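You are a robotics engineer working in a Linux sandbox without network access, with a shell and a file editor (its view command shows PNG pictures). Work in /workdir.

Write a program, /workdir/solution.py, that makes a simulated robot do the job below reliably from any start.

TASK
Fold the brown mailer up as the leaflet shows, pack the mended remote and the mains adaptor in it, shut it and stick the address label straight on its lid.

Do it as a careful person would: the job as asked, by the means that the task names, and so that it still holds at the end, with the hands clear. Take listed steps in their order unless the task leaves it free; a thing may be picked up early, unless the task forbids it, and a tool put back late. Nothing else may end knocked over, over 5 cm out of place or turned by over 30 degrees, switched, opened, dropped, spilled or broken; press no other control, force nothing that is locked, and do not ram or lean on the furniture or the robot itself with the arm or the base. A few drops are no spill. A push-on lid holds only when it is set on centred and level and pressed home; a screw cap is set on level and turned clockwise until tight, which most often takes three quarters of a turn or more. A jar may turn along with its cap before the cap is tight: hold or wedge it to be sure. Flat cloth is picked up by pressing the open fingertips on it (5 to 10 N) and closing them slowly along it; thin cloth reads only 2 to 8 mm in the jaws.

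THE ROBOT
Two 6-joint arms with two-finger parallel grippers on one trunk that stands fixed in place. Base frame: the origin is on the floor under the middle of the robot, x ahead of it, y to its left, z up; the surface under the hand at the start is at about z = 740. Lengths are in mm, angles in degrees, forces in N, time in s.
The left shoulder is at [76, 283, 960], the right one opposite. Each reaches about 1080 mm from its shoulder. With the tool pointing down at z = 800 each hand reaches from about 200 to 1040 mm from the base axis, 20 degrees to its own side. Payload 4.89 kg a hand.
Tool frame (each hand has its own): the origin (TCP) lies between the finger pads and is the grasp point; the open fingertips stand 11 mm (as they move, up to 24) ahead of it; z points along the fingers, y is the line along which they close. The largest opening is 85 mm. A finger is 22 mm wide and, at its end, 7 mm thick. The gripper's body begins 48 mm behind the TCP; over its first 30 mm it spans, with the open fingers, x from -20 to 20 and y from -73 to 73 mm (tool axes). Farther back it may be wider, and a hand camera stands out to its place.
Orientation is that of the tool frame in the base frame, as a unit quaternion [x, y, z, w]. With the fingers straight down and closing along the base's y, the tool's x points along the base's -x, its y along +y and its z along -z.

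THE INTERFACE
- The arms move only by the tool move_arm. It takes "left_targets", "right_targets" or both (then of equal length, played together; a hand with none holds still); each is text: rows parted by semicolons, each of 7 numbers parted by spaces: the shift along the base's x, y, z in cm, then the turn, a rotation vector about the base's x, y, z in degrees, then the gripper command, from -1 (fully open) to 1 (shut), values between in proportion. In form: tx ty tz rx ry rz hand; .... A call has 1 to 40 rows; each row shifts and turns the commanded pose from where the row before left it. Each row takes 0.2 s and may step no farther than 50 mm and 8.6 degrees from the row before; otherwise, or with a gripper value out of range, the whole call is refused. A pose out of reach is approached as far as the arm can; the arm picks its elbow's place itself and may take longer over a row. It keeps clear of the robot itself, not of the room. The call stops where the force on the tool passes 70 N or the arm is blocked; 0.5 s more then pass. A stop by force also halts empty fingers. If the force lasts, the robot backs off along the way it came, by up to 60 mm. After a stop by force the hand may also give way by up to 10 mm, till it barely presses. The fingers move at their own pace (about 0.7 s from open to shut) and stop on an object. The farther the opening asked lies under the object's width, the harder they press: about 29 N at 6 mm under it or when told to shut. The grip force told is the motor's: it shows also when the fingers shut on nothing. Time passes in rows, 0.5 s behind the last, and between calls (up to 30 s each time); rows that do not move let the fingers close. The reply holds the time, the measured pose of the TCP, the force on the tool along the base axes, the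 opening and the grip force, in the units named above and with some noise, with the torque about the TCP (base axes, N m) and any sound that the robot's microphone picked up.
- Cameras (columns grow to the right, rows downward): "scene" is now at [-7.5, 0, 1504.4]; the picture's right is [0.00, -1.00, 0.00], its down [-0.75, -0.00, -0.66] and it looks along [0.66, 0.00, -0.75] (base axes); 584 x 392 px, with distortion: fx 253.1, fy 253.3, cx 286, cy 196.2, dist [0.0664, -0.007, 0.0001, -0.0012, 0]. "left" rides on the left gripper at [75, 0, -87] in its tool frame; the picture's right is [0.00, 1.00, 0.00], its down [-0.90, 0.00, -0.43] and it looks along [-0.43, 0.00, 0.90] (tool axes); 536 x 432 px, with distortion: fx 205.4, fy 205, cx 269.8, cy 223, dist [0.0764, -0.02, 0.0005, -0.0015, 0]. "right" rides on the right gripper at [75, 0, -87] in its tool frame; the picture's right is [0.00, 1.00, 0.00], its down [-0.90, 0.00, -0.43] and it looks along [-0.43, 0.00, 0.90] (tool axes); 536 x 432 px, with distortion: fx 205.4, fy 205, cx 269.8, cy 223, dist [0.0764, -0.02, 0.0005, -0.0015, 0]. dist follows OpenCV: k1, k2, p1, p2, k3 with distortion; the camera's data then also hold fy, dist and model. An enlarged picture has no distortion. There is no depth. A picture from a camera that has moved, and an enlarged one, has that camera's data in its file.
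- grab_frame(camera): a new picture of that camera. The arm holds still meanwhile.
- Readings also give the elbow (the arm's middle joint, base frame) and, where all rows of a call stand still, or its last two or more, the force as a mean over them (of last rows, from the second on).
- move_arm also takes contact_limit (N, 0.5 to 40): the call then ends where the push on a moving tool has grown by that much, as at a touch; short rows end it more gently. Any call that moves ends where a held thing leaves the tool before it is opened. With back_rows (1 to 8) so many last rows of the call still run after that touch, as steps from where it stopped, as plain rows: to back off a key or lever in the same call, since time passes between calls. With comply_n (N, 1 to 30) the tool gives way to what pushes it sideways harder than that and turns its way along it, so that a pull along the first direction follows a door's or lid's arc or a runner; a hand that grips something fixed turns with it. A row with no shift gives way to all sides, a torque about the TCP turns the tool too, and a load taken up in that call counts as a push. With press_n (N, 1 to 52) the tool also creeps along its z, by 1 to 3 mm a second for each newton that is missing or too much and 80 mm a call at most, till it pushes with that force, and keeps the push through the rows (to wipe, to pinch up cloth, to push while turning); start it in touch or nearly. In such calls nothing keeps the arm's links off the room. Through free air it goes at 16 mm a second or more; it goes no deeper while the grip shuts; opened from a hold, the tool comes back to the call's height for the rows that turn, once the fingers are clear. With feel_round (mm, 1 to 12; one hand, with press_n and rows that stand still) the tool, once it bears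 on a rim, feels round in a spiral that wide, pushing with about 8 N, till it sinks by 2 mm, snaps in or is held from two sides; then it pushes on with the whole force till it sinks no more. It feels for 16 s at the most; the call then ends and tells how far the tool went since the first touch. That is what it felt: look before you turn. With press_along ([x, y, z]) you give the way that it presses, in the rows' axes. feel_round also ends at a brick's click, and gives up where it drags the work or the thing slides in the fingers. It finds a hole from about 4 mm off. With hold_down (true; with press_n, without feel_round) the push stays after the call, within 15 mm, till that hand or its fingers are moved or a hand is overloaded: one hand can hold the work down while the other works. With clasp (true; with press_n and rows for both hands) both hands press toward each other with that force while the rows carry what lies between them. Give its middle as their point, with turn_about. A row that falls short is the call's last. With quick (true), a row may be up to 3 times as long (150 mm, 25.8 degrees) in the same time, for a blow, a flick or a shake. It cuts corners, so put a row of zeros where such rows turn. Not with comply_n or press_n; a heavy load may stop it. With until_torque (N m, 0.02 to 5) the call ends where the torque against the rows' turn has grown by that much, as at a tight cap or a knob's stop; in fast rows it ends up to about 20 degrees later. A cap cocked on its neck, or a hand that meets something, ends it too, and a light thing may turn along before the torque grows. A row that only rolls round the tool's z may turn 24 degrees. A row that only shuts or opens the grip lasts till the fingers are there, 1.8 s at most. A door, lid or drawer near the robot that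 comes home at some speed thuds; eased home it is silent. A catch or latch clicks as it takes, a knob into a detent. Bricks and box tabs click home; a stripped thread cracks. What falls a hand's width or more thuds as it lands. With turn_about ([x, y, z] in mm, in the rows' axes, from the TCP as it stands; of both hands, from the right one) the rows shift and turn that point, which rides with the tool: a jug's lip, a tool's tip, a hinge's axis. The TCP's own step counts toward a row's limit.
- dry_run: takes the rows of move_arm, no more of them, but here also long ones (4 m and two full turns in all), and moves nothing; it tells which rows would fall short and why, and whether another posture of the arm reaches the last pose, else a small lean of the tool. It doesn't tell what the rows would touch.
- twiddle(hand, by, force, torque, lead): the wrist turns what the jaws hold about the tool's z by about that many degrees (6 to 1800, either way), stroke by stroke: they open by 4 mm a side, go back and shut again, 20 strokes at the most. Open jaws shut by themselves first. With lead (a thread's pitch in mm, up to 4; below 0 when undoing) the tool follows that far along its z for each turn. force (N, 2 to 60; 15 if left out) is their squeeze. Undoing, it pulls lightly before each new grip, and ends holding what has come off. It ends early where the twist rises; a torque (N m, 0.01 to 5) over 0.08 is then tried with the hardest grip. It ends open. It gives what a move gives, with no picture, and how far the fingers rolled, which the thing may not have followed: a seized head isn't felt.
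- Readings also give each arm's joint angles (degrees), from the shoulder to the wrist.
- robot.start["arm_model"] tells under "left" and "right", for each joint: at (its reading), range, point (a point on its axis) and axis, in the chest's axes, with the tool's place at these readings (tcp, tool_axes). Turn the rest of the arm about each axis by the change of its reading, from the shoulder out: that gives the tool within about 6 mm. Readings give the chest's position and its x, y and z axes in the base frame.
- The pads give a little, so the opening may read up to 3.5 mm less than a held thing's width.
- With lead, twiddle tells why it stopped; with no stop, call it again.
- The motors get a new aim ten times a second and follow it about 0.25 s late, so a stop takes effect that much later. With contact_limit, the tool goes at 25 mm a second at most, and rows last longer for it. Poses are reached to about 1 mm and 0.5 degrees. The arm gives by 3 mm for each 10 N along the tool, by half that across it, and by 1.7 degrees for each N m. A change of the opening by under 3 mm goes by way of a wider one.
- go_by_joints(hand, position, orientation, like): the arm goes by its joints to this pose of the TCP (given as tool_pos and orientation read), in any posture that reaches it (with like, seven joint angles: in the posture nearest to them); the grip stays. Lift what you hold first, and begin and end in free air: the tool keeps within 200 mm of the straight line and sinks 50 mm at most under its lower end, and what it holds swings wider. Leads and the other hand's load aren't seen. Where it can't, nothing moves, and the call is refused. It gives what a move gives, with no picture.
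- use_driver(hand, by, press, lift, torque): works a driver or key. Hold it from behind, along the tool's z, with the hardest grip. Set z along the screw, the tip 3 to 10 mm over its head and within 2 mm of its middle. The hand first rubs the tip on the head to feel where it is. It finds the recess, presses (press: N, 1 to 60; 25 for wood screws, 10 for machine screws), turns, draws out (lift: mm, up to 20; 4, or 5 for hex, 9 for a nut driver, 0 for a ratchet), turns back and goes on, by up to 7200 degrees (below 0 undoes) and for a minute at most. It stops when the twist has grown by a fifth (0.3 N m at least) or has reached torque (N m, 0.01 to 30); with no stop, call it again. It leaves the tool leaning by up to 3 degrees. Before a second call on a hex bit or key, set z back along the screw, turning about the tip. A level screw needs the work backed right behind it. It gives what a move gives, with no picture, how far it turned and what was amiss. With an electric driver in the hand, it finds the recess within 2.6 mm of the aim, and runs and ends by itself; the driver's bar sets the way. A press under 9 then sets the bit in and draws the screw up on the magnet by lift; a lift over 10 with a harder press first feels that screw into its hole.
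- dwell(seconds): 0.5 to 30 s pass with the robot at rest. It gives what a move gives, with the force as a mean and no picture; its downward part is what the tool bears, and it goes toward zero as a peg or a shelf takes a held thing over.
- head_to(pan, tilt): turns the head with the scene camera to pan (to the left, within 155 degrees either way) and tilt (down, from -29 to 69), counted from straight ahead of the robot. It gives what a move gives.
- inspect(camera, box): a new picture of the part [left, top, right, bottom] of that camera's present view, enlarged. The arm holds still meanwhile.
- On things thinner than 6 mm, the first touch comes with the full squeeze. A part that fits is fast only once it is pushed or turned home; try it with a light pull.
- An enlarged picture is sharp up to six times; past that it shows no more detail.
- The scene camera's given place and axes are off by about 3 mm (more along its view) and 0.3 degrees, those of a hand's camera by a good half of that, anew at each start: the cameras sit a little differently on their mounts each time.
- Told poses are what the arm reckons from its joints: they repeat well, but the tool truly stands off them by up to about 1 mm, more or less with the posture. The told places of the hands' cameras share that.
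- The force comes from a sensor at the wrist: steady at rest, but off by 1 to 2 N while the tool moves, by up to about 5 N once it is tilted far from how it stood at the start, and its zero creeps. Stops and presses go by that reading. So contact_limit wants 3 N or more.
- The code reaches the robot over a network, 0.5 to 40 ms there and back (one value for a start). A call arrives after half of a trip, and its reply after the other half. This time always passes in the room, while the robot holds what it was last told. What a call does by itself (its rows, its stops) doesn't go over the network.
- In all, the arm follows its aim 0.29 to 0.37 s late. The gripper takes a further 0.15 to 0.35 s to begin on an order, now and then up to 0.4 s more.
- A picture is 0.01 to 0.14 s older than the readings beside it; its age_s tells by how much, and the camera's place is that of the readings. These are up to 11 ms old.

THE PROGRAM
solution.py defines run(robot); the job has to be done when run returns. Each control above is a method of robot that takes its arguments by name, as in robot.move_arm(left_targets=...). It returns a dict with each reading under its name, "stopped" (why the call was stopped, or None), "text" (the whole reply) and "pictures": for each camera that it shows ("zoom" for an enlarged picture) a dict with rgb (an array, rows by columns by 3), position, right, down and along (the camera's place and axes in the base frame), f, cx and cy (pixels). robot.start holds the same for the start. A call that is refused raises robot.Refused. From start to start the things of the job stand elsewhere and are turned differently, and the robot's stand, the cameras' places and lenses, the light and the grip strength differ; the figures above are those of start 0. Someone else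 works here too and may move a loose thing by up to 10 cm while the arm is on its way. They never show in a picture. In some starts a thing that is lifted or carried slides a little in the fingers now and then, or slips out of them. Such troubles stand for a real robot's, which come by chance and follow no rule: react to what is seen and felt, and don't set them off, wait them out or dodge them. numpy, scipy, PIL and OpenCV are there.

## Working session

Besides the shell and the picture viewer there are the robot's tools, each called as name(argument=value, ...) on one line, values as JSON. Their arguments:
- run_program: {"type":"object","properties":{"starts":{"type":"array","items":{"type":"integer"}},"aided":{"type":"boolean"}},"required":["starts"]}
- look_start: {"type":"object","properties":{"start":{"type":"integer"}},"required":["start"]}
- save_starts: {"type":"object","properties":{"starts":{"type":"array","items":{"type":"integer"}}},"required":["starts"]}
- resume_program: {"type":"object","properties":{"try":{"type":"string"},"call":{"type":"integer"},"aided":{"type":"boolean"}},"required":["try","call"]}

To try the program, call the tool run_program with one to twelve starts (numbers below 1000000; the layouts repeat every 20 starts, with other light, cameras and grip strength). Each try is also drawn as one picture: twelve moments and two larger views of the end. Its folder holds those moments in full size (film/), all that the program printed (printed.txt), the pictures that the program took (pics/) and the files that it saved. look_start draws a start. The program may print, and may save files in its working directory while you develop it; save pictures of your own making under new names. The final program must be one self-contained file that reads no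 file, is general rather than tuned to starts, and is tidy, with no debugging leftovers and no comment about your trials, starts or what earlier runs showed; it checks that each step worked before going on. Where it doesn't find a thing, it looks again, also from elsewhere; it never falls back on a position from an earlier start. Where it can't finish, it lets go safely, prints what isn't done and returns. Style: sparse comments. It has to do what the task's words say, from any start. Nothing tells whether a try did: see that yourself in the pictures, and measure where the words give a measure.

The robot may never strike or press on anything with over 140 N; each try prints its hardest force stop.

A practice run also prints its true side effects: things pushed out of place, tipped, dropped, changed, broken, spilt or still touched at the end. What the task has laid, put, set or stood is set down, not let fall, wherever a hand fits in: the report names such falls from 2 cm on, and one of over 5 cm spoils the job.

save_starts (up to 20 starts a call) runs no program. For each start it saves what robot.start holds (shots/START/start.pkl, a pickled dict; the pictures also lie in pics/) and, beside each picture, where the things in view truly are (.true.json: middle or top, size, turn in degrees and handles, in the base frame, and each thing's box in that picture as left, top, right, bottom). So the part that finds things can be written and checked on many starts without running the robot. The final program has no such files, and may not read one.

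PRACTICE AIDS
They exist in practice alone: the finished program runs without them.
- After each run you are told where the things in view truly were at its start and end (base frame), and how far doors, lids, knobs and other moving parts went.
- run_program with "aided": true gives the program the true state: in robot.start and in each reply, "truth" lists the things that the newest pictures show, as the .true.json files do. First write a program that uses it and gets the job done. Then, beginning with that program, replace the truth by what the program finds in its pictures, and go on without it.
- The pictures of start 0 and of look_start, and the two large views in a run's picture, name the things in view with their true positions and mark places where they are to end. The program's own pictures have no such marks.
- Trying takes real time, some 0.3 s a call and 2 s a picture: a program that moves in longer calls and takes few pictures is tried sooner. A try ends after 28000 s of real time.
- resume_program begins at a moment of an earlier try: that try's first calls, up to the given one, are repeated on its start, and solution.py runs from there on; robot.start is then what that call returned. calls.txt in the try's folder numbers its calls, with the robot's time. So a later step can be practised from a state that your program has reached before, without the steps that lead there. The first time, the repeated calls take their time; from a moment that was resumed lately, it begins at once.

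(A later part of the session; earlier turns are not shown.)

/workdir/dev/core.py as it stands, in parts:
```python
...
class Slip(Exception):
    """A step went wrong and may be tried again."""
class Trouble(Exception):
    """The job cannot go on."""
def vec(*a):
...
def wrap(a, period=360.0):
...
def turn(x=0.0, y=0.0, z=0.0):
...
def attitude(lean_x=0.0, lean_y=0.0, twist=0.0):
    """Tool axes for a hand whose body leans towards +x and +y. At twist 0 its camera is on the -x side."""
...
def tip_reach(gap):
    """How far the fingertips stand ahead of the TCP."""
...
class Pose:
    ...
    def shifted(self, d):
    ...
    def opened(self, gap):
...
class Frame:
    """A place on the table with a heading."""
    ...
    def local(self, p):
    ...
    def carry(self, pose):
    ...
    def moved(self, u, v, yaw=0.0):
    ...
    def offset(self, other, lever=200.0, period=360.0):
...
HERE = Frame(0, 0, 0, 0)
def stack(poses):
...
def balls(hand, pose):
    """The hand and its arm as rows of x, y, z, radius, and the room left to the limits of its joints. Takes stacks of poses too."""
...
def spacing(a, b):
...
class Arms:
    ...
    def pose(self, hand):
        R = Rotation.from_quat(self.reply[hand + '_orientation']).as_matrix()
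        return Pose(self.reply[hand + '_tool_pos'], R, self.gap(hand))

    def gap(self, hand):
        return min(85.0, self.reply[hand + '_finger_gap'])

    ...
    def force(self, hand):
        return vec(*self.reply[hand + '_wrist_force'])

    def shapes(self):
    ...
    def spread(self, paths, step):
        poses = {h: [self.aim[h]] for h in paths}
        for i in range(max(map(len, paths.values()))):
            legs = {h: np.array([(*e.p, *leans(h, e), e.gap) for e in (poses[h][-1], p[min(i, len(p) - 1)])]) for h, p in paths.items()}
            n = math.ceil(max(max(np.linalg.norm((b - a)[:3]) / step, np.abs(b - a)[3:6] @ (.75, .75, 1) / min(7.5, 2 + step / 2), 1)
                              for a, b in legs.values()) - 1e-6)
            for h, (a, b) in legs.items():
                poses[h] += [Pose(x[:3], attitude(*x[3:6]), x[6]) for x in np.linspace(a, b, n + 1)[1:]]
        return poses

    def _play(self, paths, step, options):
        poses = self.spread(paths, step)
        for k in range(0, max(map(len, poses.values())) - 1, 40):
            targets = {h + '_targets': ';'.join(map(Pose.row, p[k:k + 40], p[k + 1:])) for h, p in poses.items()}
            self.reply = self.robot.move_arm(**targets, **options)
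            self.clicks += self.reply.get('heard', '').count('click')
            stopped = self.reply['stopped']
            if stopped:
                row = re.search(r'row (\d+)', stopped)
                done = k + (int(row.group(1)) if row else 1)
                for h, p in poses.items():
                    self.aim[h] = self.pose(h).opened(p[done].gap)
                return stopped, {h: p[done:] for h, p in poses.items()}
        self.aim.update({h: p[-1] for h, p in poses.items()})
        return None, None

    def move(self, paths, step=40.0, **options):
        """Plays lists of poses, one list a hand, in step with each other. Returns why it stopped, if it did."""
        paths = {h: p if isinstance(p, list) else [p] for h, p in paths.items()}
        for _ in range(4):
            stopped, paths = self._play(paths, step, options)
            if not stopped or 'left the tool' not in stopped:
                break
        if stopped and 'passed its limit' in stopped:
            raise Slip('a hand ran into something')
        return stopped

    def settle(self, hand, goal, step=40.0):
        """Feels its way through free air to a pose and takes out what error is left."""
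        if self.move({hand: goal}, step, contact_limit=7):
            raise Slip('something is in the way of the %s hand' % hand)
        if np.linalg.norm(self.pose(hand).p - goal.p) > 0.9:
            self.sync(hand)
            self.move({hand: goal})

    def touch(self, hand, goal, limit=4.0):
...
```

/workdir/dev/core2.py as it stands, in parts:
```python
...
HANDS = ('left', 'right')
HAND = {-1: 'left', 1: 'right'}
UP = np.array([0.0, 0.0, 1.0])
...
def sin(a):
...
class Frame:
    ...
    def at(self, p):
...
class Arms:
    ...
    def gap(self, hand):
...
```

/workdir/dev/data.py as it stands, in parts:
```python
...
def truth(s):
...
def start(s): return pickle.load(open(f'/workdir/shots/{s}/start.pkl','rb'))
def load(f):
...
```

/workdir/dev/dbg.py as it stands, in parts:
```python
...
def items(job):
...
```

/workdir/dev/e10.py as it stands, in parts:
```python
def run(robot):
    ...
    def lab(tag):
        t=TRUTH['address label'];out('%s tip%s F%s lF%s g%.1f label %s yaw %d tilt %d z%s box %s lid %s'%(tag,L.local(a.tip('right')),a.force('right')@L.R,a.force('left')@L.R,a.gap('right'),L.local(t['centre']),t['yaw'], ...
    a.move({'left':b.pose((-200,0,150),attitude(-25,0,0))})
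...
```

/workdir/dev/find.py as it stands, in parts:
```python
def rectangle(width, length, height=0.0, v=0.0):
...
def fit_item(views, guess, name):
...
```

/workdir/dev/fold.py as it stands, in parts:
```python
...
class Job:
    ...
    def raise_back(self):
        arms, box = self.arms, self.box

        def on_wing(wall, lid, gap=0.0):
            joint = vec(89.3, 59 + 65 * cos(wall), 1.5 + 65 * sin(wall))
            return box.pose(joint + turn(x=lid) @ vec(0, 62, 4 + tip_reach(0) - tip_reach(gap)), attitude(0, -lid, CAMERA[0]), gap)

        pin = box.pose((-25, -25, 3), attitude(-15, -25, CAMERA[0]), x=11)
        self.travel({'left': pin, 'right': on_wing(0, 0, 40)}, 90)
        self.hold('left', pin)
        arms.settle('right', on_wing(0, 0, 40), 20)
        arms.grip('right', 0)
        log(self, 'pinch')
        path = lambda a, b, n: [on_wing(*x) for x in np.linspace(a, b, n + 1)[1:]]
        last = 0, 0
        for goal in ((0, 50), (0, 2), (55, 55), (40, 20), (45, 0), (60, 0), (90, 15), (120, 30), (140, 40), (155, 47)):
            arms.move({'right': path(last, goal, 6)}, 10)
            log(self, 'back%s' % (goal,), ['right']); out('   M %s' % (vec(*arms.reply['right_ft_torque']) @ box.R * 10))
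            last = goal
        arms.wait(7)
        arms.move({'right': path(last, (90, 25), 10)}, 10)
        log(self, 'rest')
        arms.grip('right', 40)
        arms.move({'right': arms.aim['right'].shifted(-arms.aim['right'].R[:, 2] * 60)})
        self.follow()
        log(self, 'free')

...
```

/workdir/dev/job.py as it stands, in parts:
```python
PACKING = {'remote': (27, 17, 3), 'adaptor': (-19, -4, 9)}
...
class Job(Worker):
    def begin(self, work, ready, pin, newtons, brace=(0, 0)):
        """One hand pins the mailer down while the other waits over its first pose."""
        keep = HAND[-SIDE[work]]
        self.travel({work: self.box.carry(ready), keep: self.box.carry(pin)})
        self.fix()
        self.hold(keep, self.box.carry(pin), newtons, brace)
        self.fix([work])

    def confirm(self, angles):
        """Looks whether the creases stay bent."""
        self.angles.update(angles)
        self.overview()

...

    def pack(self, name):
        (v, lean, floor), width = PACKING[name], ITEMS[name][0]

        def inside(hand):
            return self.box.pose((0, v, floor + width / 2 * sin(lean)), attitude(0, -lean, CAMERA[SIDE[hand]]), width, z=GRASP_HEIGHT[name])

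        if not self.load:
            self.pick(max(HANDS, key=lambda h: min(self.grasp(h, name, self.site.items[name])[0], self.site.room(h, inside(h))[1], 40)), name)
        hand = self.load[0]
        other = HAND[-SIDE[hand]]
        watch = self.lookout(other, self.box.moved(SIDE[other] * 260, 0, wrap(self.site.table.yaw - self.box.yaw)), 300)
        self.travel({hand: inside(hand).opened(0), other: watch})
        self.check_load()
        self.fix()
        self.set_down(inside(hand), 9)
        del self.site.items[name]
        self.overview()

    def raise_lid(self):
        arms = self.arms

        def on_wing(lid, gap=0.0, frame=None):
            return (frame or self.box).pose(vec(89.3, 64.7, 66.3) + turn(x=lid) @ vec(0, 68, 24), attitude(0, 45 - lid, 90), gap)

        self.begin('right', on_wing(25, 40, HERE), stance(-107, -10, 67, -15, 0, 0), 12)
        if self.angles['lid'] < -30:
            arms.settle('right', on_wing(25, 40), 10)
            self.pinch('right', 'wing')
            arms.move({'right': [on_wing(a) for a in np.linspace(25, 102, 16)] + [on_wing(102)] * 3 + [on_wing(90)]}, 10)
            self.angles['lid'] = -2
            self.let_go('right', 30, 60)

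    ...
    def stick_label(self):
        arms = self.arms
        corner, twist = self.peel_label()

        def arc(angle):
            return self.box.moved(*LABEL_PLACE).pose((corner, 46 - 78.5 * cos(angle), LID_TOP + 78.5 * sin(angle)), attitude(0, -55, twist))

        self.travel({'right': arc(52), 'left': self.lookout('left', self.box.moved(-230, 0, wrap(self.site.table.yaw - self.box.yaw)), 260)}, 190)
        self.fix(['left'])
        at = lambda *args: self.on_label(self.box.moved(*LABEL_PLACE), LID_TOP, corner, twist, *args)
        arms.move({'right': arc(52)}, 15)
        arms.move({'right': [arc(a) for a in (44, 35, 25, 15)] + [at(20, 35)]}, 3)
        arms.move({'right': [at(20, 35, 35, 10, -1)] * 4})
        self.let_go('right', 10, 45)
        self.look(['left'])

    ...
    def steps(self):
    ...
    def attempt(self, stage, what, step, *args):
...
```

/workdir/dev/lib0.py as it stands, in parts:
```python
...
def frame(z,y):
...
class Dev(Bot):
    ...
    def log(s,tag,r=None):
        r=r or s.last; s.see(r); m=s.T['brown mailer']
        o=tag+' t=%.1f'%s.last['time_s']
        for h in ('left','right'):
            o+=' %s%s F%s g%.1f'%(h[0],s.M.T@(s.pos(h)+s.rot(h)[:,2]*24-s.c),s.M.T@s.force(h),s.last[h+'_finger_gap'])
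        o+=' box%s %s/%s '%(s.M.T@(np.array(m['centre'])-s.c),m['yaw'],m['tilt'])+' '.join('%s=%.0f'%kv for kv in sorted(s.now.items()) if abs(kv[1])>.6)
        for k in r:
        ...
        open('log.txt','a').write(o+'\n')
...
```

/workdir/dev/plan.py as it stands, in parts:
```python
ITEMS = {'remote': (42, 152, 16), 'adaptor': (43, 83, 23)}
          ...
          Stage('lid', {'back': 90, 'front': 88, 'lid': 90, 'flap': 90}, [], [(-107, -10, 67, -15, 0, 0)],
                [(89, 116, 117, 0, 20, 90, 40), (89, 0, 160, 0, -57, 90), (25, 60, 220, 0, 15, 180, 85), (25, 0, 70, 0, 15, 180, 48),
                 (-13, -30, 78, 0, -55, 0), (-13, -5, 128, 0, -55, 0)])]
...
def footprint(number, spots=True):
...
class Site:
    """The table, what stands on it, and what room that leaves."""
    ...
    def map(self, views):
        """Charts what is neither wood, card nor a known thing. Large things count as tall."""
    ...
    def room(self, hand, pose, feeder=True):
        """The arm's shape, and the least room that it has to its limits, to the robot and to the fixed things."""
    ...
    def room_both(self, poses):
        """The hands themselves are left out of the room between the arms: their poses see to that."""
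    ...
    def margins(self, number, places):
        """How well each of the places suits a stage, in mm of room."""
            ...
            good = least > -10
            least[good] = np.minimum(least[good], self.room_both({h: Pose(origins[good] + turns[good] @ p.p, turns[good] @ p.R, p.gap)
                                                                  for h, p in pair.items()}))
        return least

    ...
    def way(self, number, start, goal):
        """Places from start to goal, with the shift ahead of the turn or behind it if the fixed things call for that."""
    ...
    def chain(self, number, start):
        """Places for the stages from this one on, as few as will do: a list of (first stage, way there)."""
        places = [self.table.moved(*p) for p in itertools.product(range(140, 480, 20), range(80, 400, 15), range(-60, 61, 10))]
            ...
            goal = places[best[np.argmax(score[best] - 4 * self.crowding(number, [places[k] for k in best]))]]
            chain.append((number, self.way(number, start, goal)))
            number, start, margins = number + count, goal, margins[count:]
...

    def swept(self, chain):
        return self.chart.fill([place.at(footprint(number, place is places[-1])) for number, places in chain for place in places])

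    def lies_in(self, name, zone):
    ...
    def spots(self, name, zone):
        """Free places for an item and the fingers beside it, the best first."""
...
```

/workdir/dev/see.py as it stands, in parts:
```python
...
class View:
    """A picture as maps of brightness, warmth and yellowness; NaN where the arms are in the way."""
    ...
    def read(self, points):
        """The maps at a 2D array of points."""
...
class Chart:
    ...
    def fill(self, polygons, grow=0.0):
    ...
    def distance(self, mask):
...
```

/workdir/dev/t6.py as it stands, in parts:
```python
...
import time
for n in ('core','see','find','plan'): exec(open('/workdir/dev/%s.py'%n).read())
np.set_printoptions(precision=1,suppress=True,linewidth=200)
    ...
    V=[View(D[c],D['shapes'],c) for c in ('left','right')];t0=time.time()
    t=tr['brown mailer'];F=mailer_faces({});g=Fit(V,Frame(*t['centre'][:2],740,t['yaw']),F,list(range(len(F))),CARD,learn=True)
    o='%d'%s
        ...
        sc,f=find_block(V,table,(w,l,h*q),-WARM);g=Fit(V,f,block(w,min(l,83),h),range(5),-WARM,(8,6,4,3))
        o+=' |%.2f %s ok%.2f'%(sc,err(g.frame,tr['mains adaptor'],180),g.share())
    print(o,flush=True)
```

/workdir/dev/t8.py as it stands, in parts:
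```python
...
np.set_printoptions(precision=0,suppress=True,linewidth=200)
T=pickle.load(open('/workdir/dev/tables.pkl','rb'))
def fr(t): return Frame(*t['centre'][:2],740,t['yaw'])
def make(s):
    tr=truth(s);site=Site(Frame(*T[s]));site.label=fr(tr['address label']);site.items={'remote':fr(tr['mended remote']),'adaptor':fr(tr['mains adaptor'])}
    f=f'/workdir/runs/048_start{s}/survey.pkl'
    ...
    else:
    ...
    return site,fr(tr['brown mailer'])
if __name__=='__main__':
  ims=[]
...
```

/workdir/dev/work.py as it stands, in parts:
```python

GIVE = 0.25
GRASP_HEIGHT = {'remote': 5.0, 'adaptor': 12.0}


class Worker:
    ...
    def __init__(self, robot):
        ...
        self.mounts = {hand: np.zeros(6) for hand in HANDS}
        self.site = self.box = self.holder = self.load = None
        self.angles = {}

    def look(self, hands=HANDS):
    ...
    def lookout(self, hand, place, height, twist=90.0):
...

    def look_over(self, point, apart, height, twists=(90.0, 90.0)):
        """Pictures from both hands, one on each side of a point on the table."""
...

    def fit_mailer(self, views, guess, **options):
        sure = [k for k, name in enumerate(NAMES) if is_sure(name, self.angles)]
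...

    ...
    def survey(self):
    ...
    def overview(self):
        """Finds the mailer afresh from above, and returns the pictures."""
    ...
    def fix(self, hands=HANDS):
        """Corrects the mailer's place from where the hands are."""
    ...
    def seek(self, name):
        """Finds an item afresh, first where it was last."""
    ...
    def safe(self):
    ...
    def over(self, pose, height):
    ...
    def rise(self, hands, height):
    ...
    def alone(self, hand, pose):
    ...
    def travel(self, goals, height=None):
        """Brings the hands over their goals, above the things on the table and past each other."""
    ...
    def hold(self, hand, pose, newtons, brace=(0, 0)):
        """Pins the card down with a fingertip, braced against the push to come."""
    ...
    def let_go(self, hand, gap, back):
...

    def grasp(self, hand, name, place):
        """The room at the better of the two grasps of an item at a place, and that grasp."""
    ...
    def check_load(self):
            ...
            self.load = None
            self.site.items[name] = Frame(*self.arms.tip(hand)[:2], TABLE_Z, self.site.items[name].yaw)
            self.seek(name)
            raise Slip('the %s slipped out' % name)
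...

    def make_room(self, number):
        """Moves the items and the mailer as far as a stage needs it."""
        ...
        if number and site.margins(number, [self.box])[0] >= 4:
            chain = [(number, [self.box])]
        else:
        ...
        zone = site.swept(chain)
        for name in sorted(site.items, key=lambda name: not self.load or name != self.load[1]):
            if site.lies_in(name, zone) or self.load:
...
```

```bash
cd /workdir/dev; cat > fake.py <<'E'
from data import *
import re,time,traceback
src=''.join(open('/workdir/dev/%s.py'%n).read() for n in('core','see','find','plan','work','job'))
src=re.sub(r"raise Slip\(.*","pass",src).replace('GIVE = 0.25','GIVE = 0.0').replace("self.load = None\n            self.site.items[name] = Frame","return\n            self.site.items[name] = Frame")
exec(src)
np.set_printoptions(precision=0,suppress=True,linewidth=200)
T=pickle.load(open('/workdir/dev/tables.pkl','rb'))
def fr(t): return Frame(*t['centre'][:2],740,t['yaw'])
class Fake:
    Refused=KeyboardInterrupt
    def __init__(s,n):
        st=start(n);s.P={h:Pose(st[h+'_tool_pos'],Rotation.from_quat(st[h+'_orientation']).as_matrix(),85) for h in HANDS};s.rec=[];s.stage='';s.start=s.rep();s.t=0
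    def rep(s):
        r={'stopped':None,'text':''}
        for h,p in s.P.items():
            r.update({h+'_tool_pos':p.p.copy(),h+'_orientation':Rotation.from_matrix(p.R).as_quat(),h+'_finger_gap':p.gap,h+'_wrist_force':[0,0,0],h+'_ft_torque':[0,0,0]})
        return r
    def move_arm(s,**k):
        rows={h:[list(map(float,r.split())) for r in k[h+'_targets'].split(';')] for h in HANDS if h+'_targets' in k}
        assert len({len(r) for r in rows.values()})==1
        f=sys._getframe();names=[]
        while f: names.append(f.f_code.co_name);f=f.f_back
        tag='/'.join([n for n in names[::-1] if n not in('<module>','attempt','go','move','_play','move_arm','confirm','look_over','begin')][-3:])
        for i in range(len(next(iter(rows.values())))):
            for h in rows:
                r=rows[h][i];p=s.P[h];assert np.linalg.norm(r[:3])<=5 and np.linalg.norm(r[3:6])<=8.6,(r,tag)
                s.P[h]=Pose(p.p+np.array(r[:3])*10,turn(*r[3:6])@p.R,(1-r[6])*42.5)
            s.t+=max(.2,np.linalg.norm(r[:3])*.4*('contact_limit' in k));s.rec.append((tag,dict(s.P)))
        s.t+=.5
        return s.rep()
    def dwell(s,seconds): s.t+=seconds;return s.rep()
class OK:
    def __init__(s,views,frame,*a,**k): s.frame=frame
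    def share(s): return 1.
Fit=OK
def go(n):
    f=Fake(n);job=Job(f);job.look=lambda hands=0:[]
    tr=truth(n);site=job.site=Site(Frame(*T[n]));table=site.table
    job.rise(HANDS,320);job.look_over(table.at((410,215,0)),420,380);job.look_over(table.at((390,215,0)),260,380,(0,180))
    site.label=fr(tr['address label']);site.items={'remote':fr(tr['mended remote']),'adaptor':fr(tr['mains adaptor'])};job.box=fr(tr['brown mailer'])
    p=f'/workdir/runs/048_start{n}/survey.pkl'
    if glob.glob(p):
        D=pickle.load(open(p,'rb'));site.map([View(D[c],D['shapes'],c) for c in HANDS])
    else:
        m=site.chart.fill([site.table.at(rectangle(420,200)+(765,460,0))]);site.tall=site.clutter=site.chart.distance(m)
    ev=[]
    for name in ('drag','park'):
        def w(*a,g=getattr(job,name),name=name): ev.append(name[0]+str(k));return g(*a)
        setattr(job,name,w)
    try:
        for k,step in enumerate(job.steps()): job.attempt(*step)
    except Trouble as e: print(n,'TROUBLE',step[1],e,f.rec[-1][0])
    S={h:stack([P[h] for _,P in f.rec]) for h in HANDS};bad={}
    for h in HANDS: S[h].gap=30
    (a,l),(b,r)=(site.room(h,S[h],False) for h in HANDS);sp=np.minimum(spacing(a[:,15:],b),spacing(a,b[:,15:]))
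    for k,(tag,_) in enumerate(f.rec):
        for key,v in (('L',l[k]),('R',r[k]),('S',sp[k])):
            if v<3: bad[tag+':'+key]=min(bad.get(tag+':'+key,99),int(v))
    print(n,'t%d'%f.t,' '.join(ev),bad,flush=True)
    return job,f
if __name__=='__main__':
    for n in map(int,sys.argv[1:]): go(n)
E
time python3 fake.py 0
```

```text
0 t816 p0 p0 d0 {}
real	0m33.294s
user	0m15.837s
sys	0m2.197s
```

```bash
cd /workdir/dev; export OMP_NUM_THREADS=1 OPENBLAS_NUM_THREADS=1; python3 fake.py 1 2 3 4 5 6 7 8 9 10 > /tmp/a 2>&1 & python3 fake.py 11 12 13 14 15 16 17 18 19 > /tmp/b 2>&1; wait; cat /tmp/a /tmp/b
```

```text
1 t841 p0 p0 d0 {'shut_lid/raise_lid/travel:R': -2, 'raise_lid/hold/settle:R': -2, 'shut_lid/raise_lid/hold:R': -2, 'raise_lid/hold/bear:R': -2, 'raise_lid/hold/push:R': -2, 'shut_lid/raise_lid/settle:R': 0, 'stick_label/let_go:R': 1, 'press_label/travel/rise:R': 2}
2 t892 p0 p0 d0 d1 d6 {'raise_front/hold/settle:S': -3, 'raise_front/hold:S': -2, 'raise_front/hold/bear:S': -1, 'raise_front/hold/push:S': -1, 'raise_front/lift_edge/settle:S': -3, 'pack/pick/travel:L': -2, 'pack/pick/settle:L': -2, 'pack/travel/rise:L': -2}
Traceback (most recent call last):
  File "/workdir/dev/fake.py", line 62, in <module>
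    for n in map(int,sys.argv[1:]): go(n)
                                    ~~^^^
  File "/workdir/dev/fake.py", line 51, in go
    for k,step in enumerate(job.steps()): job.attempt(*step)
                                          ~~~~~~~~~~~^^^^^^^
  File "<string>", line 1372, in attempt
  File "<string>", line 1131, in crease_wing
  File "<string>", line 1118, in fold_over
  File "<string>", line 224, in move
  File "<string>", line 208, in _play
  File "/workdir/dev/fake.py", line 26, in move_arm
    r=rows[h][i];p=s.P[h];assert np.linalg.norm(r[:3])<=5 and np.linalg.norm(r[3:6])<=8.6,(r,tag)
                                 ^^^^^^^^^^^^^^^^^^^^^^^^^^^^^^^^^^^^^^^^^^^^^^^^^^^^^^^^
AssertionError: ([0.0, -0.347, 0.1458, 10.0, 0.0, -0.0, 1.0], 'crease_wing/fold_over')
11 t809 p0 d0 {'raise_front/hold/settle:S': 2, 'raise_front/lift_edge/settle:S': 1, 'shut_lid/raise_lid/travel:R': 2, 'raise_lid/hold/settle:R': 2, 'shut_lid/raise_lid/hold:R': 2, 'raise_lid/hold/bear:R': 2, 'raise_lid/hold/push:R': 2}
12 t933 p0 p0 d0 d3 d6 d7 {}
13 t873 p0 p0 d0 d6 {'raise_front/hold/settle:S': 1, 'raise_front/lift_edge/settle:S': 1, 'raise_front/fold_over:L': -4, 'stick_label/let_go:R': 1}
14 t802 p0 d0 {'raise_front/hold/settle:S': -2, 'raise_front/hold:S': -1, 'raise_front/hold/bear:S': 0, 'raise_front/hold/push:S': 0, 'raise_front/lift_edge/settle:S': -2}
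15 t789 d0 {'crease_flap/travel:L': -7, 'crease_flap/hold/settle:L': -7, 'crease_flap/hold:L': -7, 'crease_flap/hold/bear:L': -7, 'crease_flap/hold/push:L': -7, 'crease_flap/lift_edge/settle:L': -7, 'crease_flap/lift_edge/touch:L': -6, 'crease_flap/lift_edge:L': -5, 'crease_flap/fold_over:L': -6, 'raise_front/hold/settle:S': -3, 'raise_front/hold:S': -2, 'raise_front/hold/bear:S': -1, 'raise_front/hold/push:S': -1, 'raise_front/lift_edge/settle:S': -3}
16 t832 p0 p0 d0 {'raise_front/fold_over:L': 0}
17 TROUBLE crease the right wing there is no place to put the remote aside travel
17 t6 p0 {}
18 t847 p0 p0 d0 {'pack/pick/travel:L': -3, 'pack/pick/settle:L': -3, 'pack/travel/rise:L': -3}
19 t837 p0 p0 d0 {'raise_front/hold/settle:S': -1, 'raise_front/hold:S': 0, 'raise_front/hold/bear:S': 0, 'raise_front/hold/push:S': 0, 'raise_front/lift_edge/settle:S': -2}
```

```bash
cd /workdir/dev; python3 - <<'E'
s=open('core.py').read()
s=s.replace("np.abs(b - a)[3:6] @ (.75, .75, 1) / min(7.5, 2 + step / 2), 1)","(math.hypot(*(b - a)[3:5]) + abs(b - a)[5]) / min(8.4, 2.5 + step / 2), 1)")
open('core.py','w').write(s)
s=open('plan.py').read()
s=s.replace("[(89, 116, 117, 0, 20, 90, 40)","[(89, 116, 190, 0, 20, 90, 40)")
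open('plan.py','w').write(s)
s=open('job.py').read()
s=s.replace("""        self.fix()
        self.hold(keep""","""        self.fix()
        self.arms.settle(work, self.over(self.box.carry(ready), 90 + ready.p[2] / 2))
        self.hold(keep""")
open('job.py','w').write(s)
E
cat > t10.py <<'E'
from fake import *
import t8
for s in (15,17):
    site,box=t8.make(s);ch=site.chain(0,box)
    for n,pl in ch: print(s,n,site.table.local(pl[-1].o),pl[-1].yaw-site.table.yaw,[int(site.margins(k,[pl[-1]])[0]) for k in range(7)])
    job=Job(Fake(s));job.site=site;z=site.swept(ch)
    for name in ITEMS:
        print(name,site.table.local(site.items[name].o),site.items[name].o,[job.grasp(h,name,site.items[name])[0] for h in HANDS],site.lies_in(name,z),len(site.spots(name,z)))
E
python3 t10.py
```

```text
15 0 [400. 125.   0.] -20.0 [23, 25, 25, 25, 25, 25, 22]
remote [ 80. 142.   0.] [427. 112. 740.] [np.float64(67.02251359870559), np.float64(67.02251359870559)] False 1414
adaptor [167. 404.   0.] [676. 231. 740.] [np.float64(60.67752073628799), np.float64(6.39524692598593)] False 4123
17 0 [260. 125.   0.] -20.0 [25, 25, 25, 25, 25, 25, -35]
17 6 [260. 170.   0.] -60.0 [21, -32, 41, 45, -38, -34, 38]
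remote [101. 223.   0.] [551. 262. 740.] [np.float64(67.02251359870559), np.float64(63.070054996785984)] True 540
adaptor [118. 405.   0.] [691. 379. 740.] [np.float64(73.87620377499707), np.float64(-114.11360762475351)] False 1923
```

```bash
cd /workdir/dev; cat > t10.py <<'E'
from fake import *
import t8
for s in (17,):
    site,box=t8.make(s);ch=site.chain(0,box)
    job=Job(Fake(s));job.site=site;z=site.swept(ch)
    sp=site.spots('remote',z)
    R=np.array([[job.grasp(h,'remote',p)[0] for h in HANDS]+list(site.table.local(p.o)[:2]) for p in sp])
    print(R[::40]);print(R[np.argsort(-R[:,:2].max(1))[:8]]);print(site.table.o,site.table.yaw)
E
python3 t10.py
```

```text
[[-179.  -82.  690.  270.]
 [-233.  -98.  750.  255.]
 [-273. -109.  795.  240.]
 [-244.  -93.  765.  240.]
 [-262. -113.  780.  255.]
 [-173. -102.  675.  300.]
 [-270.  -97.  795.  225.]
 [-222. -103.  735.  270.]
 [-222. -103.  735.  270.]
 [-230.  -85.  750.  240.]
 [ -13. -212.  180.  510.]
 [ -24. -212.  285.  510.]
 [-270.  -97.  795.  225.]
 [-234. -142.  735.  315.]]
[[  16. -182.  195.  480.]
 [   2. -199.  150.  495.]
 [   2. -197.  180.  495.]
 [   2. -199.  150.  495.]
 [   2. -200.  135.  495.]
 [   2. -200.  135.  495.]
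 [   2. -199.  150.  495.]
 [   2. -197.  180.  495.]]
[322. 176. 740.] -45.0
```

```bash
cd /workdir/dev; python3 - <<'E'
s=open('work.py').read()
a=s.index('    def grasp(');b=s.index('    def make_room')
s=s[:a]+'''    def grasps(self, grip, places):
        """For each place, the room at the better way round to grasp an item there, and that grasp."""
        ways = [[place.carry(grip.pose(attitude(0, 0, twist))) for place in places] for twist in (90, 270)]
        rooms = np.array([np.min([self.site.room(grip.hand, stack(way).shifted(UP * up))[1] for up in (0, 120)], 0) for way in ways])
        return rooms.max(0), [ways[k][i] for i, k in enumerate(rooms.argmax(0))]

    def grips(self, name):
        """The ways in which an item can be taken where it lies."""
        grips = [Grip(hand, name, pitch) for pitch in (0, 18, -18) for hand in HANDS]
        grips = [self.load] if self.load else [grip for grip in grips if self.grasps(grip, [self.site.items[name]])[0][0] > 0]
        if not grips:
            raise Trouble('the %s is out of reach' % name)
        return grips

    def pick(self, grip):
        arms, hand, name = self.arms, grip.hand, grip.name
        ready = lambda: self.grasps(grip, [self.site.items[name]])[1][0].opened(grip.width + 24)
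        self.travel(self.alone(hand, ready()))
        for height in (None, 50):
            if height:
                arms.settle(hand, self.over(ready(), height), 20)
            fit = fit_item(self.look([hand]), self.site.items[name], name)
            if fit.share() < 0.5:
                self.seek(name)
                raise Slip('the %s is not where it was' % name)
            self.site.items[name] = fit.frame
        arms.settle(hand, self.over(ready(), 40))
        arms.settle(hand, ready(), 8)
        arms.grip(hand, 0)
        if abs(arms.gap(hand) - grip.width) > 5:
            raise Slip('the fingers missed the ' + name)
        self.load = grip
        arms.move({hand: arms.aim[hand].shifted(UP * 30)}, 8)
        self.check_load()

    def check_load(self):
        grip = self.load
        if self.arms.gap(grip.hand) < grip.width - 8:
            self.load = None
            self.seek(grip.name)
            raise Slip('the %s slipped out' % grip.name)

    def set_down(self, goal, play):
        """Lowers the load till it touches, and lets it go."""
        arms, grip, goal = self.arms, self.load, goal.opened(0)
        arms.settle(grip.hand, goal.shifted(UP * 20), 10)
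        self.check_load()
        arms.touch(grip.hand, goal.shifted(-UP), 5)
        self.load = None
        self.let_go(grip.hand, grip.width + play, 85)

    def park(self, name, zone):
        """Sets an item down out of the mailer's way."""
        spots, options = self.site.spots(name, zone), []
        for grip in self.grips(name) if spots else ():
            rooms, poses = self.grasps(grip, spots)
            options += [(k + 20 * abs(grip.pitch), grip, spots[k], poses[k].opened(0)) for k in np.flatnonzero(rooms > 12)[:1]]
        if not options:
            raise Trouble('there is no place to put the %s aside' % name)
        _, grip, spot, goal = min(options, key=lambda option: option[0])
        if not self.load:
            self.pick(grip)
        self.travel(self.alone(grip.hand, goal), self.safe() + 10)
        self.check_load()
        self.set_down(goal, 20)
        self.site.items[name] = spot

'''+s[b:]
s=s.replace("name != self.load[1]","name != self.load.name")
s=s.replace('''GRASP_HEIGHT = {'remote': 5.0, 'adaptor': 12.0}
''','''

class Grip:
    """A hand's hold on an item, across its width, with the tool pitched along its length."""

    def __init__(self, hand, name, pitch):
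        self.hand, self.name, self.pitch, self.width = hand, name, pitch, ITEMS[name][0]

    def pose(self, R, underside=(0, 0, 0)):
        height = {'remote': 5.0, 'adaptor': 12.0}[self.name] + 0.15 * abs(self.pitch)
        return HERE.pose(underside - R[:, 2] * height, R @ turn(y=self.pitch), self.width)
''')
open('work.py','w').write(s)
s=open('job.py').read()
a=s.index('    def pack(');b=s.index('    def raise_lid')
s=s[:a]+'''    def pack(self, name):
        v, lean, floor = PACKING[name]

        def inside(grip):
            return self.box.carry(grip.pose(attitude(0, -lean, CAMERA[SIDE[grip.hand]]), (0, v, floor + grip.width / 2 * sin(lean))))

        def merit(grip):
            return min(self.grasps(grip, [self.site.items[name]])[0][0], self.site.room(grip.hand, inside(grip))[1], 15)

        grip = max(self.grips(name), key=merit)
        if not self.load:
            self.pick(grip)
        other = HAND[-SIDE[grip.hand]]
        self.travel({grip.hand: inside(grip).opened(0), other: self.watch(other, 260, 300)})
        self.check_load()
        self.fix()
        self.set_down(inside(grip), 9)
        del self.site.items[name]
        self.overview()

'''+s[b:]
s=s.replace("self.lookout('left', self.box.moved(-230, 0, wrap(self.site.table.yaw - self.box.yaw)), 260)","self.watch('left', 230, 260)")
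s=s.replace('''    def confirm(''','''    def watch(self, hand, off, height):
        """A pose from which a hand sees the box from its own side."""
        return self.lookout(hand, Frame(*self.box.o, self.site.table.yaw).moved(SIDE[hand] * off, 0), height)

    def confirm(''')
open('job.py','w').write(s)
s=open('fake.py').read()
s=s.replace('''"self.load = None\\n            self.site.items[name] = Frame","return\\n            self.site.items[name] = Frame"''','''"self.load = None\\n            self.seek","return\\n            self.seek"''')
open('fake.py','w').write(s)
E
export OMP_NUM_THREADS=1 OPENBLAS_NUM_THREADS=1; python3 fake.py 0 1 2 3 4 5 6 7 8 9 > /tmp/a 2>&1 & python3 fake.py 10 11 12 13 14 15 16 17 18 19 > /tmp/b 2>&1; wait; cat /tmp/a /tmp/b
```

```text
0 t819 p0 p0 d0 {}
1 t861 p0 p0 d0 d7 {}
2 t884 p0 p0 d0 d1 d6 {}
3 t926 p0 p0 d0 d3 d6 d7 {'stick_label/let_go:R': 1, 'press_label/travel/rise:R': 1}
4 t818 p0 p0 d0 {}
5 t802 p0 d0 {}
6 t836 p0 p0 d0 {'rise:L': -16, 'pack/pick/travel:L': -2, 'pack/pick/settle:L': -2, 'pack/travel/rise:L': -2}
7 t800 p0 d0 {}
8 t830 d0 p6 {}
9 t949 p0 p0 d0 d3 d3 d6 d7 {}
10 t829 p0 p0 d0 {}
11 t803 p0 d0 {}
12 t930 p0 p0 d0 d3 d6 d7 {}
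13 t869 p0 p0 d0 d6 {'raise_front/fold_over:L': -4, 'stick_label/let_go:R': 1}
14 t797 p0 d0 {}
15 t784 d0 {'crease_flap/travel:L': -7, 'crease_flap/settle:L': -7, 'crease_flap/hold/settle:L': -7, 'crease_flap/hold:L': -7, 'crease_flap/hold/bear:L': -7, 'crease_flap/hold/push:L': -7, 'crease_flap/lift_edge/settle:L': -7, 'crease_flap/lift_edge/touch:L': -6, 'crease_flap/lift_edge:L': -5, 'crease_flap/fold_over:L': -6}
16 t829 p0 p0 d0 {}
17 t856 p0 d0 d7 {'pack/pick/travel:L': -4, 'pack/pick/settle:L': -4, 'pack/travel/rise:L': -4}
18 t857 p0 p0 d0 d1 {'pack/pick/travel:L': -4, 'pack/pick/settle:L': -4, 'pack/travel/rise:L': -4}
19 t828 p0 p0 d0 {}
```

```bash
cd /workdir/dev; python3 - <<'E'
s=open('plan.py').read()
s=s.replace("chain.append((number, self.way(number, start, goal)))","chain.append((range(number, number + count), self.way(number, start, goal)))")
s=s.replace("a list of (first stage, way there)","a list of (stages, way there)")
s=s.replace("""        return self.chart.fill([place.at(footprint(number, place is places[-1])) for number, places in chain for place in places])""",
"""        moving = [place.at(footprint(stages[0], False)) for stages, places in chain for place in places]
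        return self.chart.fill(moving + [places[-1].at(footprint(number)) for stages, places in chain for number in stages])""")
open('plan.py','w').write(s)
s=open('work.py').read()
s=s.replace("chain = [(number, [self.box])]","chain = [([number], [self.box])]")
open('work.py','w').write(s)
E
cat > t10.py <<'E'
from fake import *
job,f=go(15);site=job.site
P=[p for t,p in f.rec if t=='crease_flap/lift_edge/touch'][0]['left'];print(site.table.local(P.p),site.room('left',P)[1],balls('left',P)[1],site.margins(1,[job.box]),site.table.local(job.box.o))
sh=balls('left',P)[0];print(np.c_[site.table.local(sh[:,:3]),sh[:,3],site.chart.pick(site.tall,sh[:,:3])][:8])
f=Fake(6);t=Frame(*T[6]);P=f.P['left'];print(P.p,t.local(P.p),Site(t).room('left',P)[1],balls('left',P)[1],balls('left',P.shifted(UP*80))[1],Site(t).room('left',P.shifted(UP*80))[1])
E
python3 t10.py
```

```text
15 t784 d0 {'crease_flap/travel:L': -7, 'crease_flap/settle:L': -7, 'crease_flap/hold/settle:L': -7, 'crease_flap/hold:L': -7, 'crease_flap/hold/bear:L': -7, 'crease_flap/hold/push:L': -7, 'crease_flap/lift_edge/settle:L': -7, 'crease_flap/lift_edge/touch:L': -6, 'crease_flap/lift_edge:L': -5, 'crease_flap/fold_over:L': -6}
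[503. 422.  30.] -6.638726466805451 33.454800891906416 [25.] [400. 125.   0.]
[[509. 421.  23.  14. 102.]
 [506. 420.  53.  20. 102.]
 [504. 423.  20.  14. 106.]
 [485. 428.  44.  20. 125.]
 [442. 443.  69.  24. 168.]
 [520. 414. 102.  24.  92.]
 [477. 429.  95.  30. 133.]
 [462. 433. 134.  40. 144.]]
[ 689.  368. 1062.] [125. 506. 322.] -19.03543921808182 190.83918608807096 143.1496753834008 -19.03543921808182
```

```bash
cd /workdir/dev; df -h /workdir | tail -1; ls ../runs/048_start0 ../runs/048_start0/pics; head -5 ../runs/048_start0/calls.txt | cut -c1-200; python3 - <<'E'
s=open('plan.py').read()
s=s.replace("""            least[good] = np.minimum(least[good], self.room_both({h: Pose(origins[good] + turns[good] @ p.p, turns[good] @ p.R, p.gap)
                                                                  for h, p in pair.items()}))
""","""            poses = {h: Pose(origins[good] + turns[good] @ p.p, turns[good] @ p.R, p.gap) for h, p in pair.items()}
            least[good] = np.min([least[good], self.room_both(poses), *(self.room(h, p.shifted(UP * 70))[1] + 8 for h, p in poses.items())], 0)
""")
s=s.replace("(89, 116, 190, 0, 20, 90, 40)","(89, 116, 130, 0, 20, 90, 40)").replace("(25, 60, 220, 0, 15, 180, 85)","(25, 60, 180, 0, 15, 180, 85)")
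open('plan.py','w').write(s)
E
cp dbg.py dbg_old.py; cat > dbg.py <<'E'


import pickle,sys,time,traceback
np.set_printoptions(precision=1,suppress=True,linewidth=200)
SHORT={'right':'R','left':'L','front':'f','back':'b','ear':'E','wall':'W','inner':'i','outer':'o','top':'t','lid':'Lid','wing':'w','tuck':'T','flap':''}
TRUTH={};ANG={};SEEN={};FULL={'remote':'mended remote','adaptor':'mains adaptor','label':'address label','box':'brown mailer'};REC=[];DEV=[None]
def out(s,f='log.txt'):
    s=re.sub(r' +',' ',s).replace('[ ','[').replace(' ]',']');open(f,'a').write(s+'\n')
    if f=='log.txt': out('** '+s,'detail.txt')
def where(k=3):
    f=sys._getframe();names=[]
    while f and f.f_code.co_name!='run': names.append(f.f_code.co_name);f=f.f_back
    return '/'.join([n for n in names[::-1] if n not in('attempt','g','where','move','_play','confirm','begin','look','look_over','wait','fit_mailer','<listcomp>','fit_item','__init__','note')][-k:])
def thing(n):
    t=TRUTH.get(FULL[n]);return t and Frame(*t['centre'][:2],740.,t['yaw'])
def err(f,n,per=360):
    t=thing(n);return '%s%+.1f'%(f.local(t.o)[:2],wrap(t.yaw-f.yaw,per)) if t and f else '-'
class Spy:
    def __init__(s,r):
        s.r=r;s.start=r.start;s.Refused=r.Refused;s.n=0;s.see(r.start);s.t=0
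    def see(s,r):
        for t in r.get('truth') or []:
            was=TRUTH.get(t['name'])
            if was and t['name'] in FULL.values() and np.linalg.norm(vec(*was['centre'])-t['centre'])>9 and 'drag' not in where(9) and not(DEV[0] and DEV[0].load) and not(t['name'].startswith('addr') and 'stick' in where(9)):
                out('  JUMP #%d %s %s %s->%s yaw %s->%s'%(s.n,where(),t['name'],was['centre'],t['centre'],was['yaw'],t['yaw']))
            TRUTH[t['name']]=t
            if 'now' in t and t['name'].startswith('brown'): ANG[''.join(SHORT[w] for w in t['name'].split()[2:])]=t['now']
    def __getattr__(s,k):
        f=getattr(s.r,k)
        def g(**kw):
            r=f(**kw);s.n+=1;s.see(r);job=DEV[0]
            if 'time_s' not in r: return r
            s.t=r['time_s'];o='#%d t%.0f %s'%(s.n,s.t,where())
            b=job.box or HERE
            for h in HANDS:
                if h+'_targets' in kw or job.holder and job.holder[0]==h:
                    R=Rotation.from_quat(r[h+'_orientation']).as_matrix();gap=min(85,r[h+'_finger_gap'])
                    o+=' %s%s F%s g%.1f'%(h[0],b.local(r[h+'_tool_pos']+R[:,2]*tip_reach(gap)),np.round(vec(*r[h+'_wrist_force'])@b.R).astype(int),gap)
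            if thing('box'): o+=' box'+err(b,'box')
            for q,v in sorted(ANG.items()):
                if abs(v-SEEN.get(q,0))>1.4: o+=' %s=%.0f'%(q,v);SEEN[q]=v
            if job.load and FULL[job.load.name] in TRUTH:
                h=job.load.hand;R=Rotation.from_quat(r[h+'_orientation']).as_matrix();t=TRUTH[FULL[job.load.name]]
                o+=' load%s tilt%s'%((vec(*t['centre'])-r[h+'_tool_pos'])@R,t['tilt'])
            if 'label' in where(9) and FULL['label'] in TRUTH:
                t=TRUTH[FULL['label']];o+=' lab%s%+.0f/%s z%s'%(b.local(t['centre']),wrap(t['yaw']-b.yaw),t['tilt'],t['foot_top_z'])
            if r.get('stopped'): o+=' STOP '+r['stopped'][11:70]
            out(o+' '+r.get('heard',''),'detail.txt')
            if r.get('stopped') and 'left the tool' not in r['stopped'] and 'touch' not in where(): out('  !STOP #%d %s %s'%(s.n,where(),r['stopped'][:110]))
            if 'thud' in r.get('heard',''): out('  !HEARD #%d %s %s'%(s.n,where(),r['heard']))
            for q in r:
                if 'short' in q or 'joints allow' in q or 'reach' in q: out('  !#%d %s %s: %s'%(s.n,where(),q[:50],str(r[q])[:100]))
            return r
        return g
SUBST=True
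class Dev(Job):
    def look(s,hands=HANDS):
        views=super().look(hands);n=s.robot.n
        REC.append(dict(where=where(9),pics=[(n-len(hands)+1+k,h) for k,h in enumerate(hands)],shapes=s.arms.shapes(),mounts=dict(s.mounts),angles=dict(s.angles),
            box=s.box and (*s.box.o,s.box.yaw),table=(*s.site.table.o,s.site.table.yaw),truth=dict(TRUTH),ang=dict(ANG),
            tools={h:(s.arms.pose(h).p,s.arms.pose(h).R,s.arms.gap(h)) for h in HANDS},load=s.load and vars(s.load)))
        pickle.dump(REC,open('rec.pkl','wb'));return views
    def fit_mailer(s,views,guess,**k):
        fit=super().fit_mailer(views,guess,**k);o='%s #%d t%.0f %s>%s %.2f/%d'%(where(2),s.robot.n,s.robot.t,err(guess,'box'),err(fit.frame,'box'),fit.share(),len(fit.found));t=thing('box')
        if SUBST and t and s.box and guess.offset(t,100)<14 and (fit.frame.offset(t,100)>5 or fit.share()<.76):
            o+=' SUBST';fit.frame=t;fit.found=np.ones(99,bool)
        out(o,'log.txt' if 'SUBST' in o or not fit.share()>.8 or not t or fit.frame.offset(t,100)>4 or not s.box else 'detail.txt');return fit
    def survey(s):
        super().survey();site=s.site
        out('survey %s mounts %s %s'%(' '.join(n[0]+err(f,n,360 if n=='label' else 180) for n,f in [*site.items.items(),('label',site.label)]),s.mounts['left'],s.mounts['right']))
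    def attempt(s,stage,what,*a):
        super().attempt(stage,what,*a)
        now={k:round(v) for k,v in ANG.items()};ch=' '.join('%s=%d'%(k,v) for k,v in now.items() if abs(v-s.last.get(k,0))>4);s.last=now
        out('== %s #%d t%.0f %s'%(what,s.robot.n,s.robot.t,ch))
        if stage==6 and thing('box'): out('   '+' '.join('%s%s%+.0f/%s'%(n[0],thing('box').local(TRUTH[FULL[n]]['centre']),wrap(thing(n).yaw-thing('box').yaw),TRUTH[FULL[n]]['tilt']) for n in('remote','adaptor','label') if thing(n)))
    last={}
    def drag(s,places):
        was=s.box;super().drag(places);out('drag #%d by %s%+.0f left %s%+.1f'%(s.robot.n,was.local(places[-1].o)[:2],wrap(places[-1].yaw-was.yaw),places[-1].local(s.box.o)[:2],wrap(s.box.yaw-places[-1].yaw)))
    def park(s,name,zone):
        super().park(name,zone);out('parked #%d %s %s'%(s.robot.n,name,err(s.site.items[name],name,180)))
_fit_item=fit_item
def fit_item(views,guess,name):
    fit=_fit_item(views,guess,name);out('  %s %s %s %.2f/%d'%(where(1),name,err(fit.frame,name,180),fit.share(),len(fit.found)),'log.txt' if not fit.share()>.7 else 'detail.txt');return fit
def print(*a): out('PRINT #%d '%DEV[0].robot.n+' '.join(map(str,a)))
_run=run;_Job=Job
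def Job(robot):
    DEV[0]=Dev(Spy(robot));return DEV[0]
def run(robot):
    try: _run(robot)
    except Exception: out(traceback.format_exc()[-900:])
E
cat > mk.sh <<'E'
#!/bin/bash
# usage: mk.sh [extra files]   (dbg for the logging wrapper)
cd /workdir/dev; cat core.py see.py find.py plan.py work.py job.py $(for f in "$@"; do echo $f.py; done) > ../solution.py; python3 -c "import ast;ast.parse(open('../solution.py').read())"; wc -l ../solution.py
E
./mk.sh dbg
```

```text
/dev/vda        252G  1.8G   80G   3% /
../runs/048_start0:
calls.txt
film
film.png
pics
printed.txt
solution.py
survey.pkl

../runs/048_start0/pics:
000_left.json
000_left.png
000_right.json
000_right.png
000_scene.json
000_scene.png
002_left.json
002_left.png
003_right.json
003_right.png
004_scene.json
004_scene.png
1 4.1 s move_arm
2 4.1 s grab_frame
3 4.2 s grab_frame
4 4.2 s grab_frame
1505 ../solution.py
```

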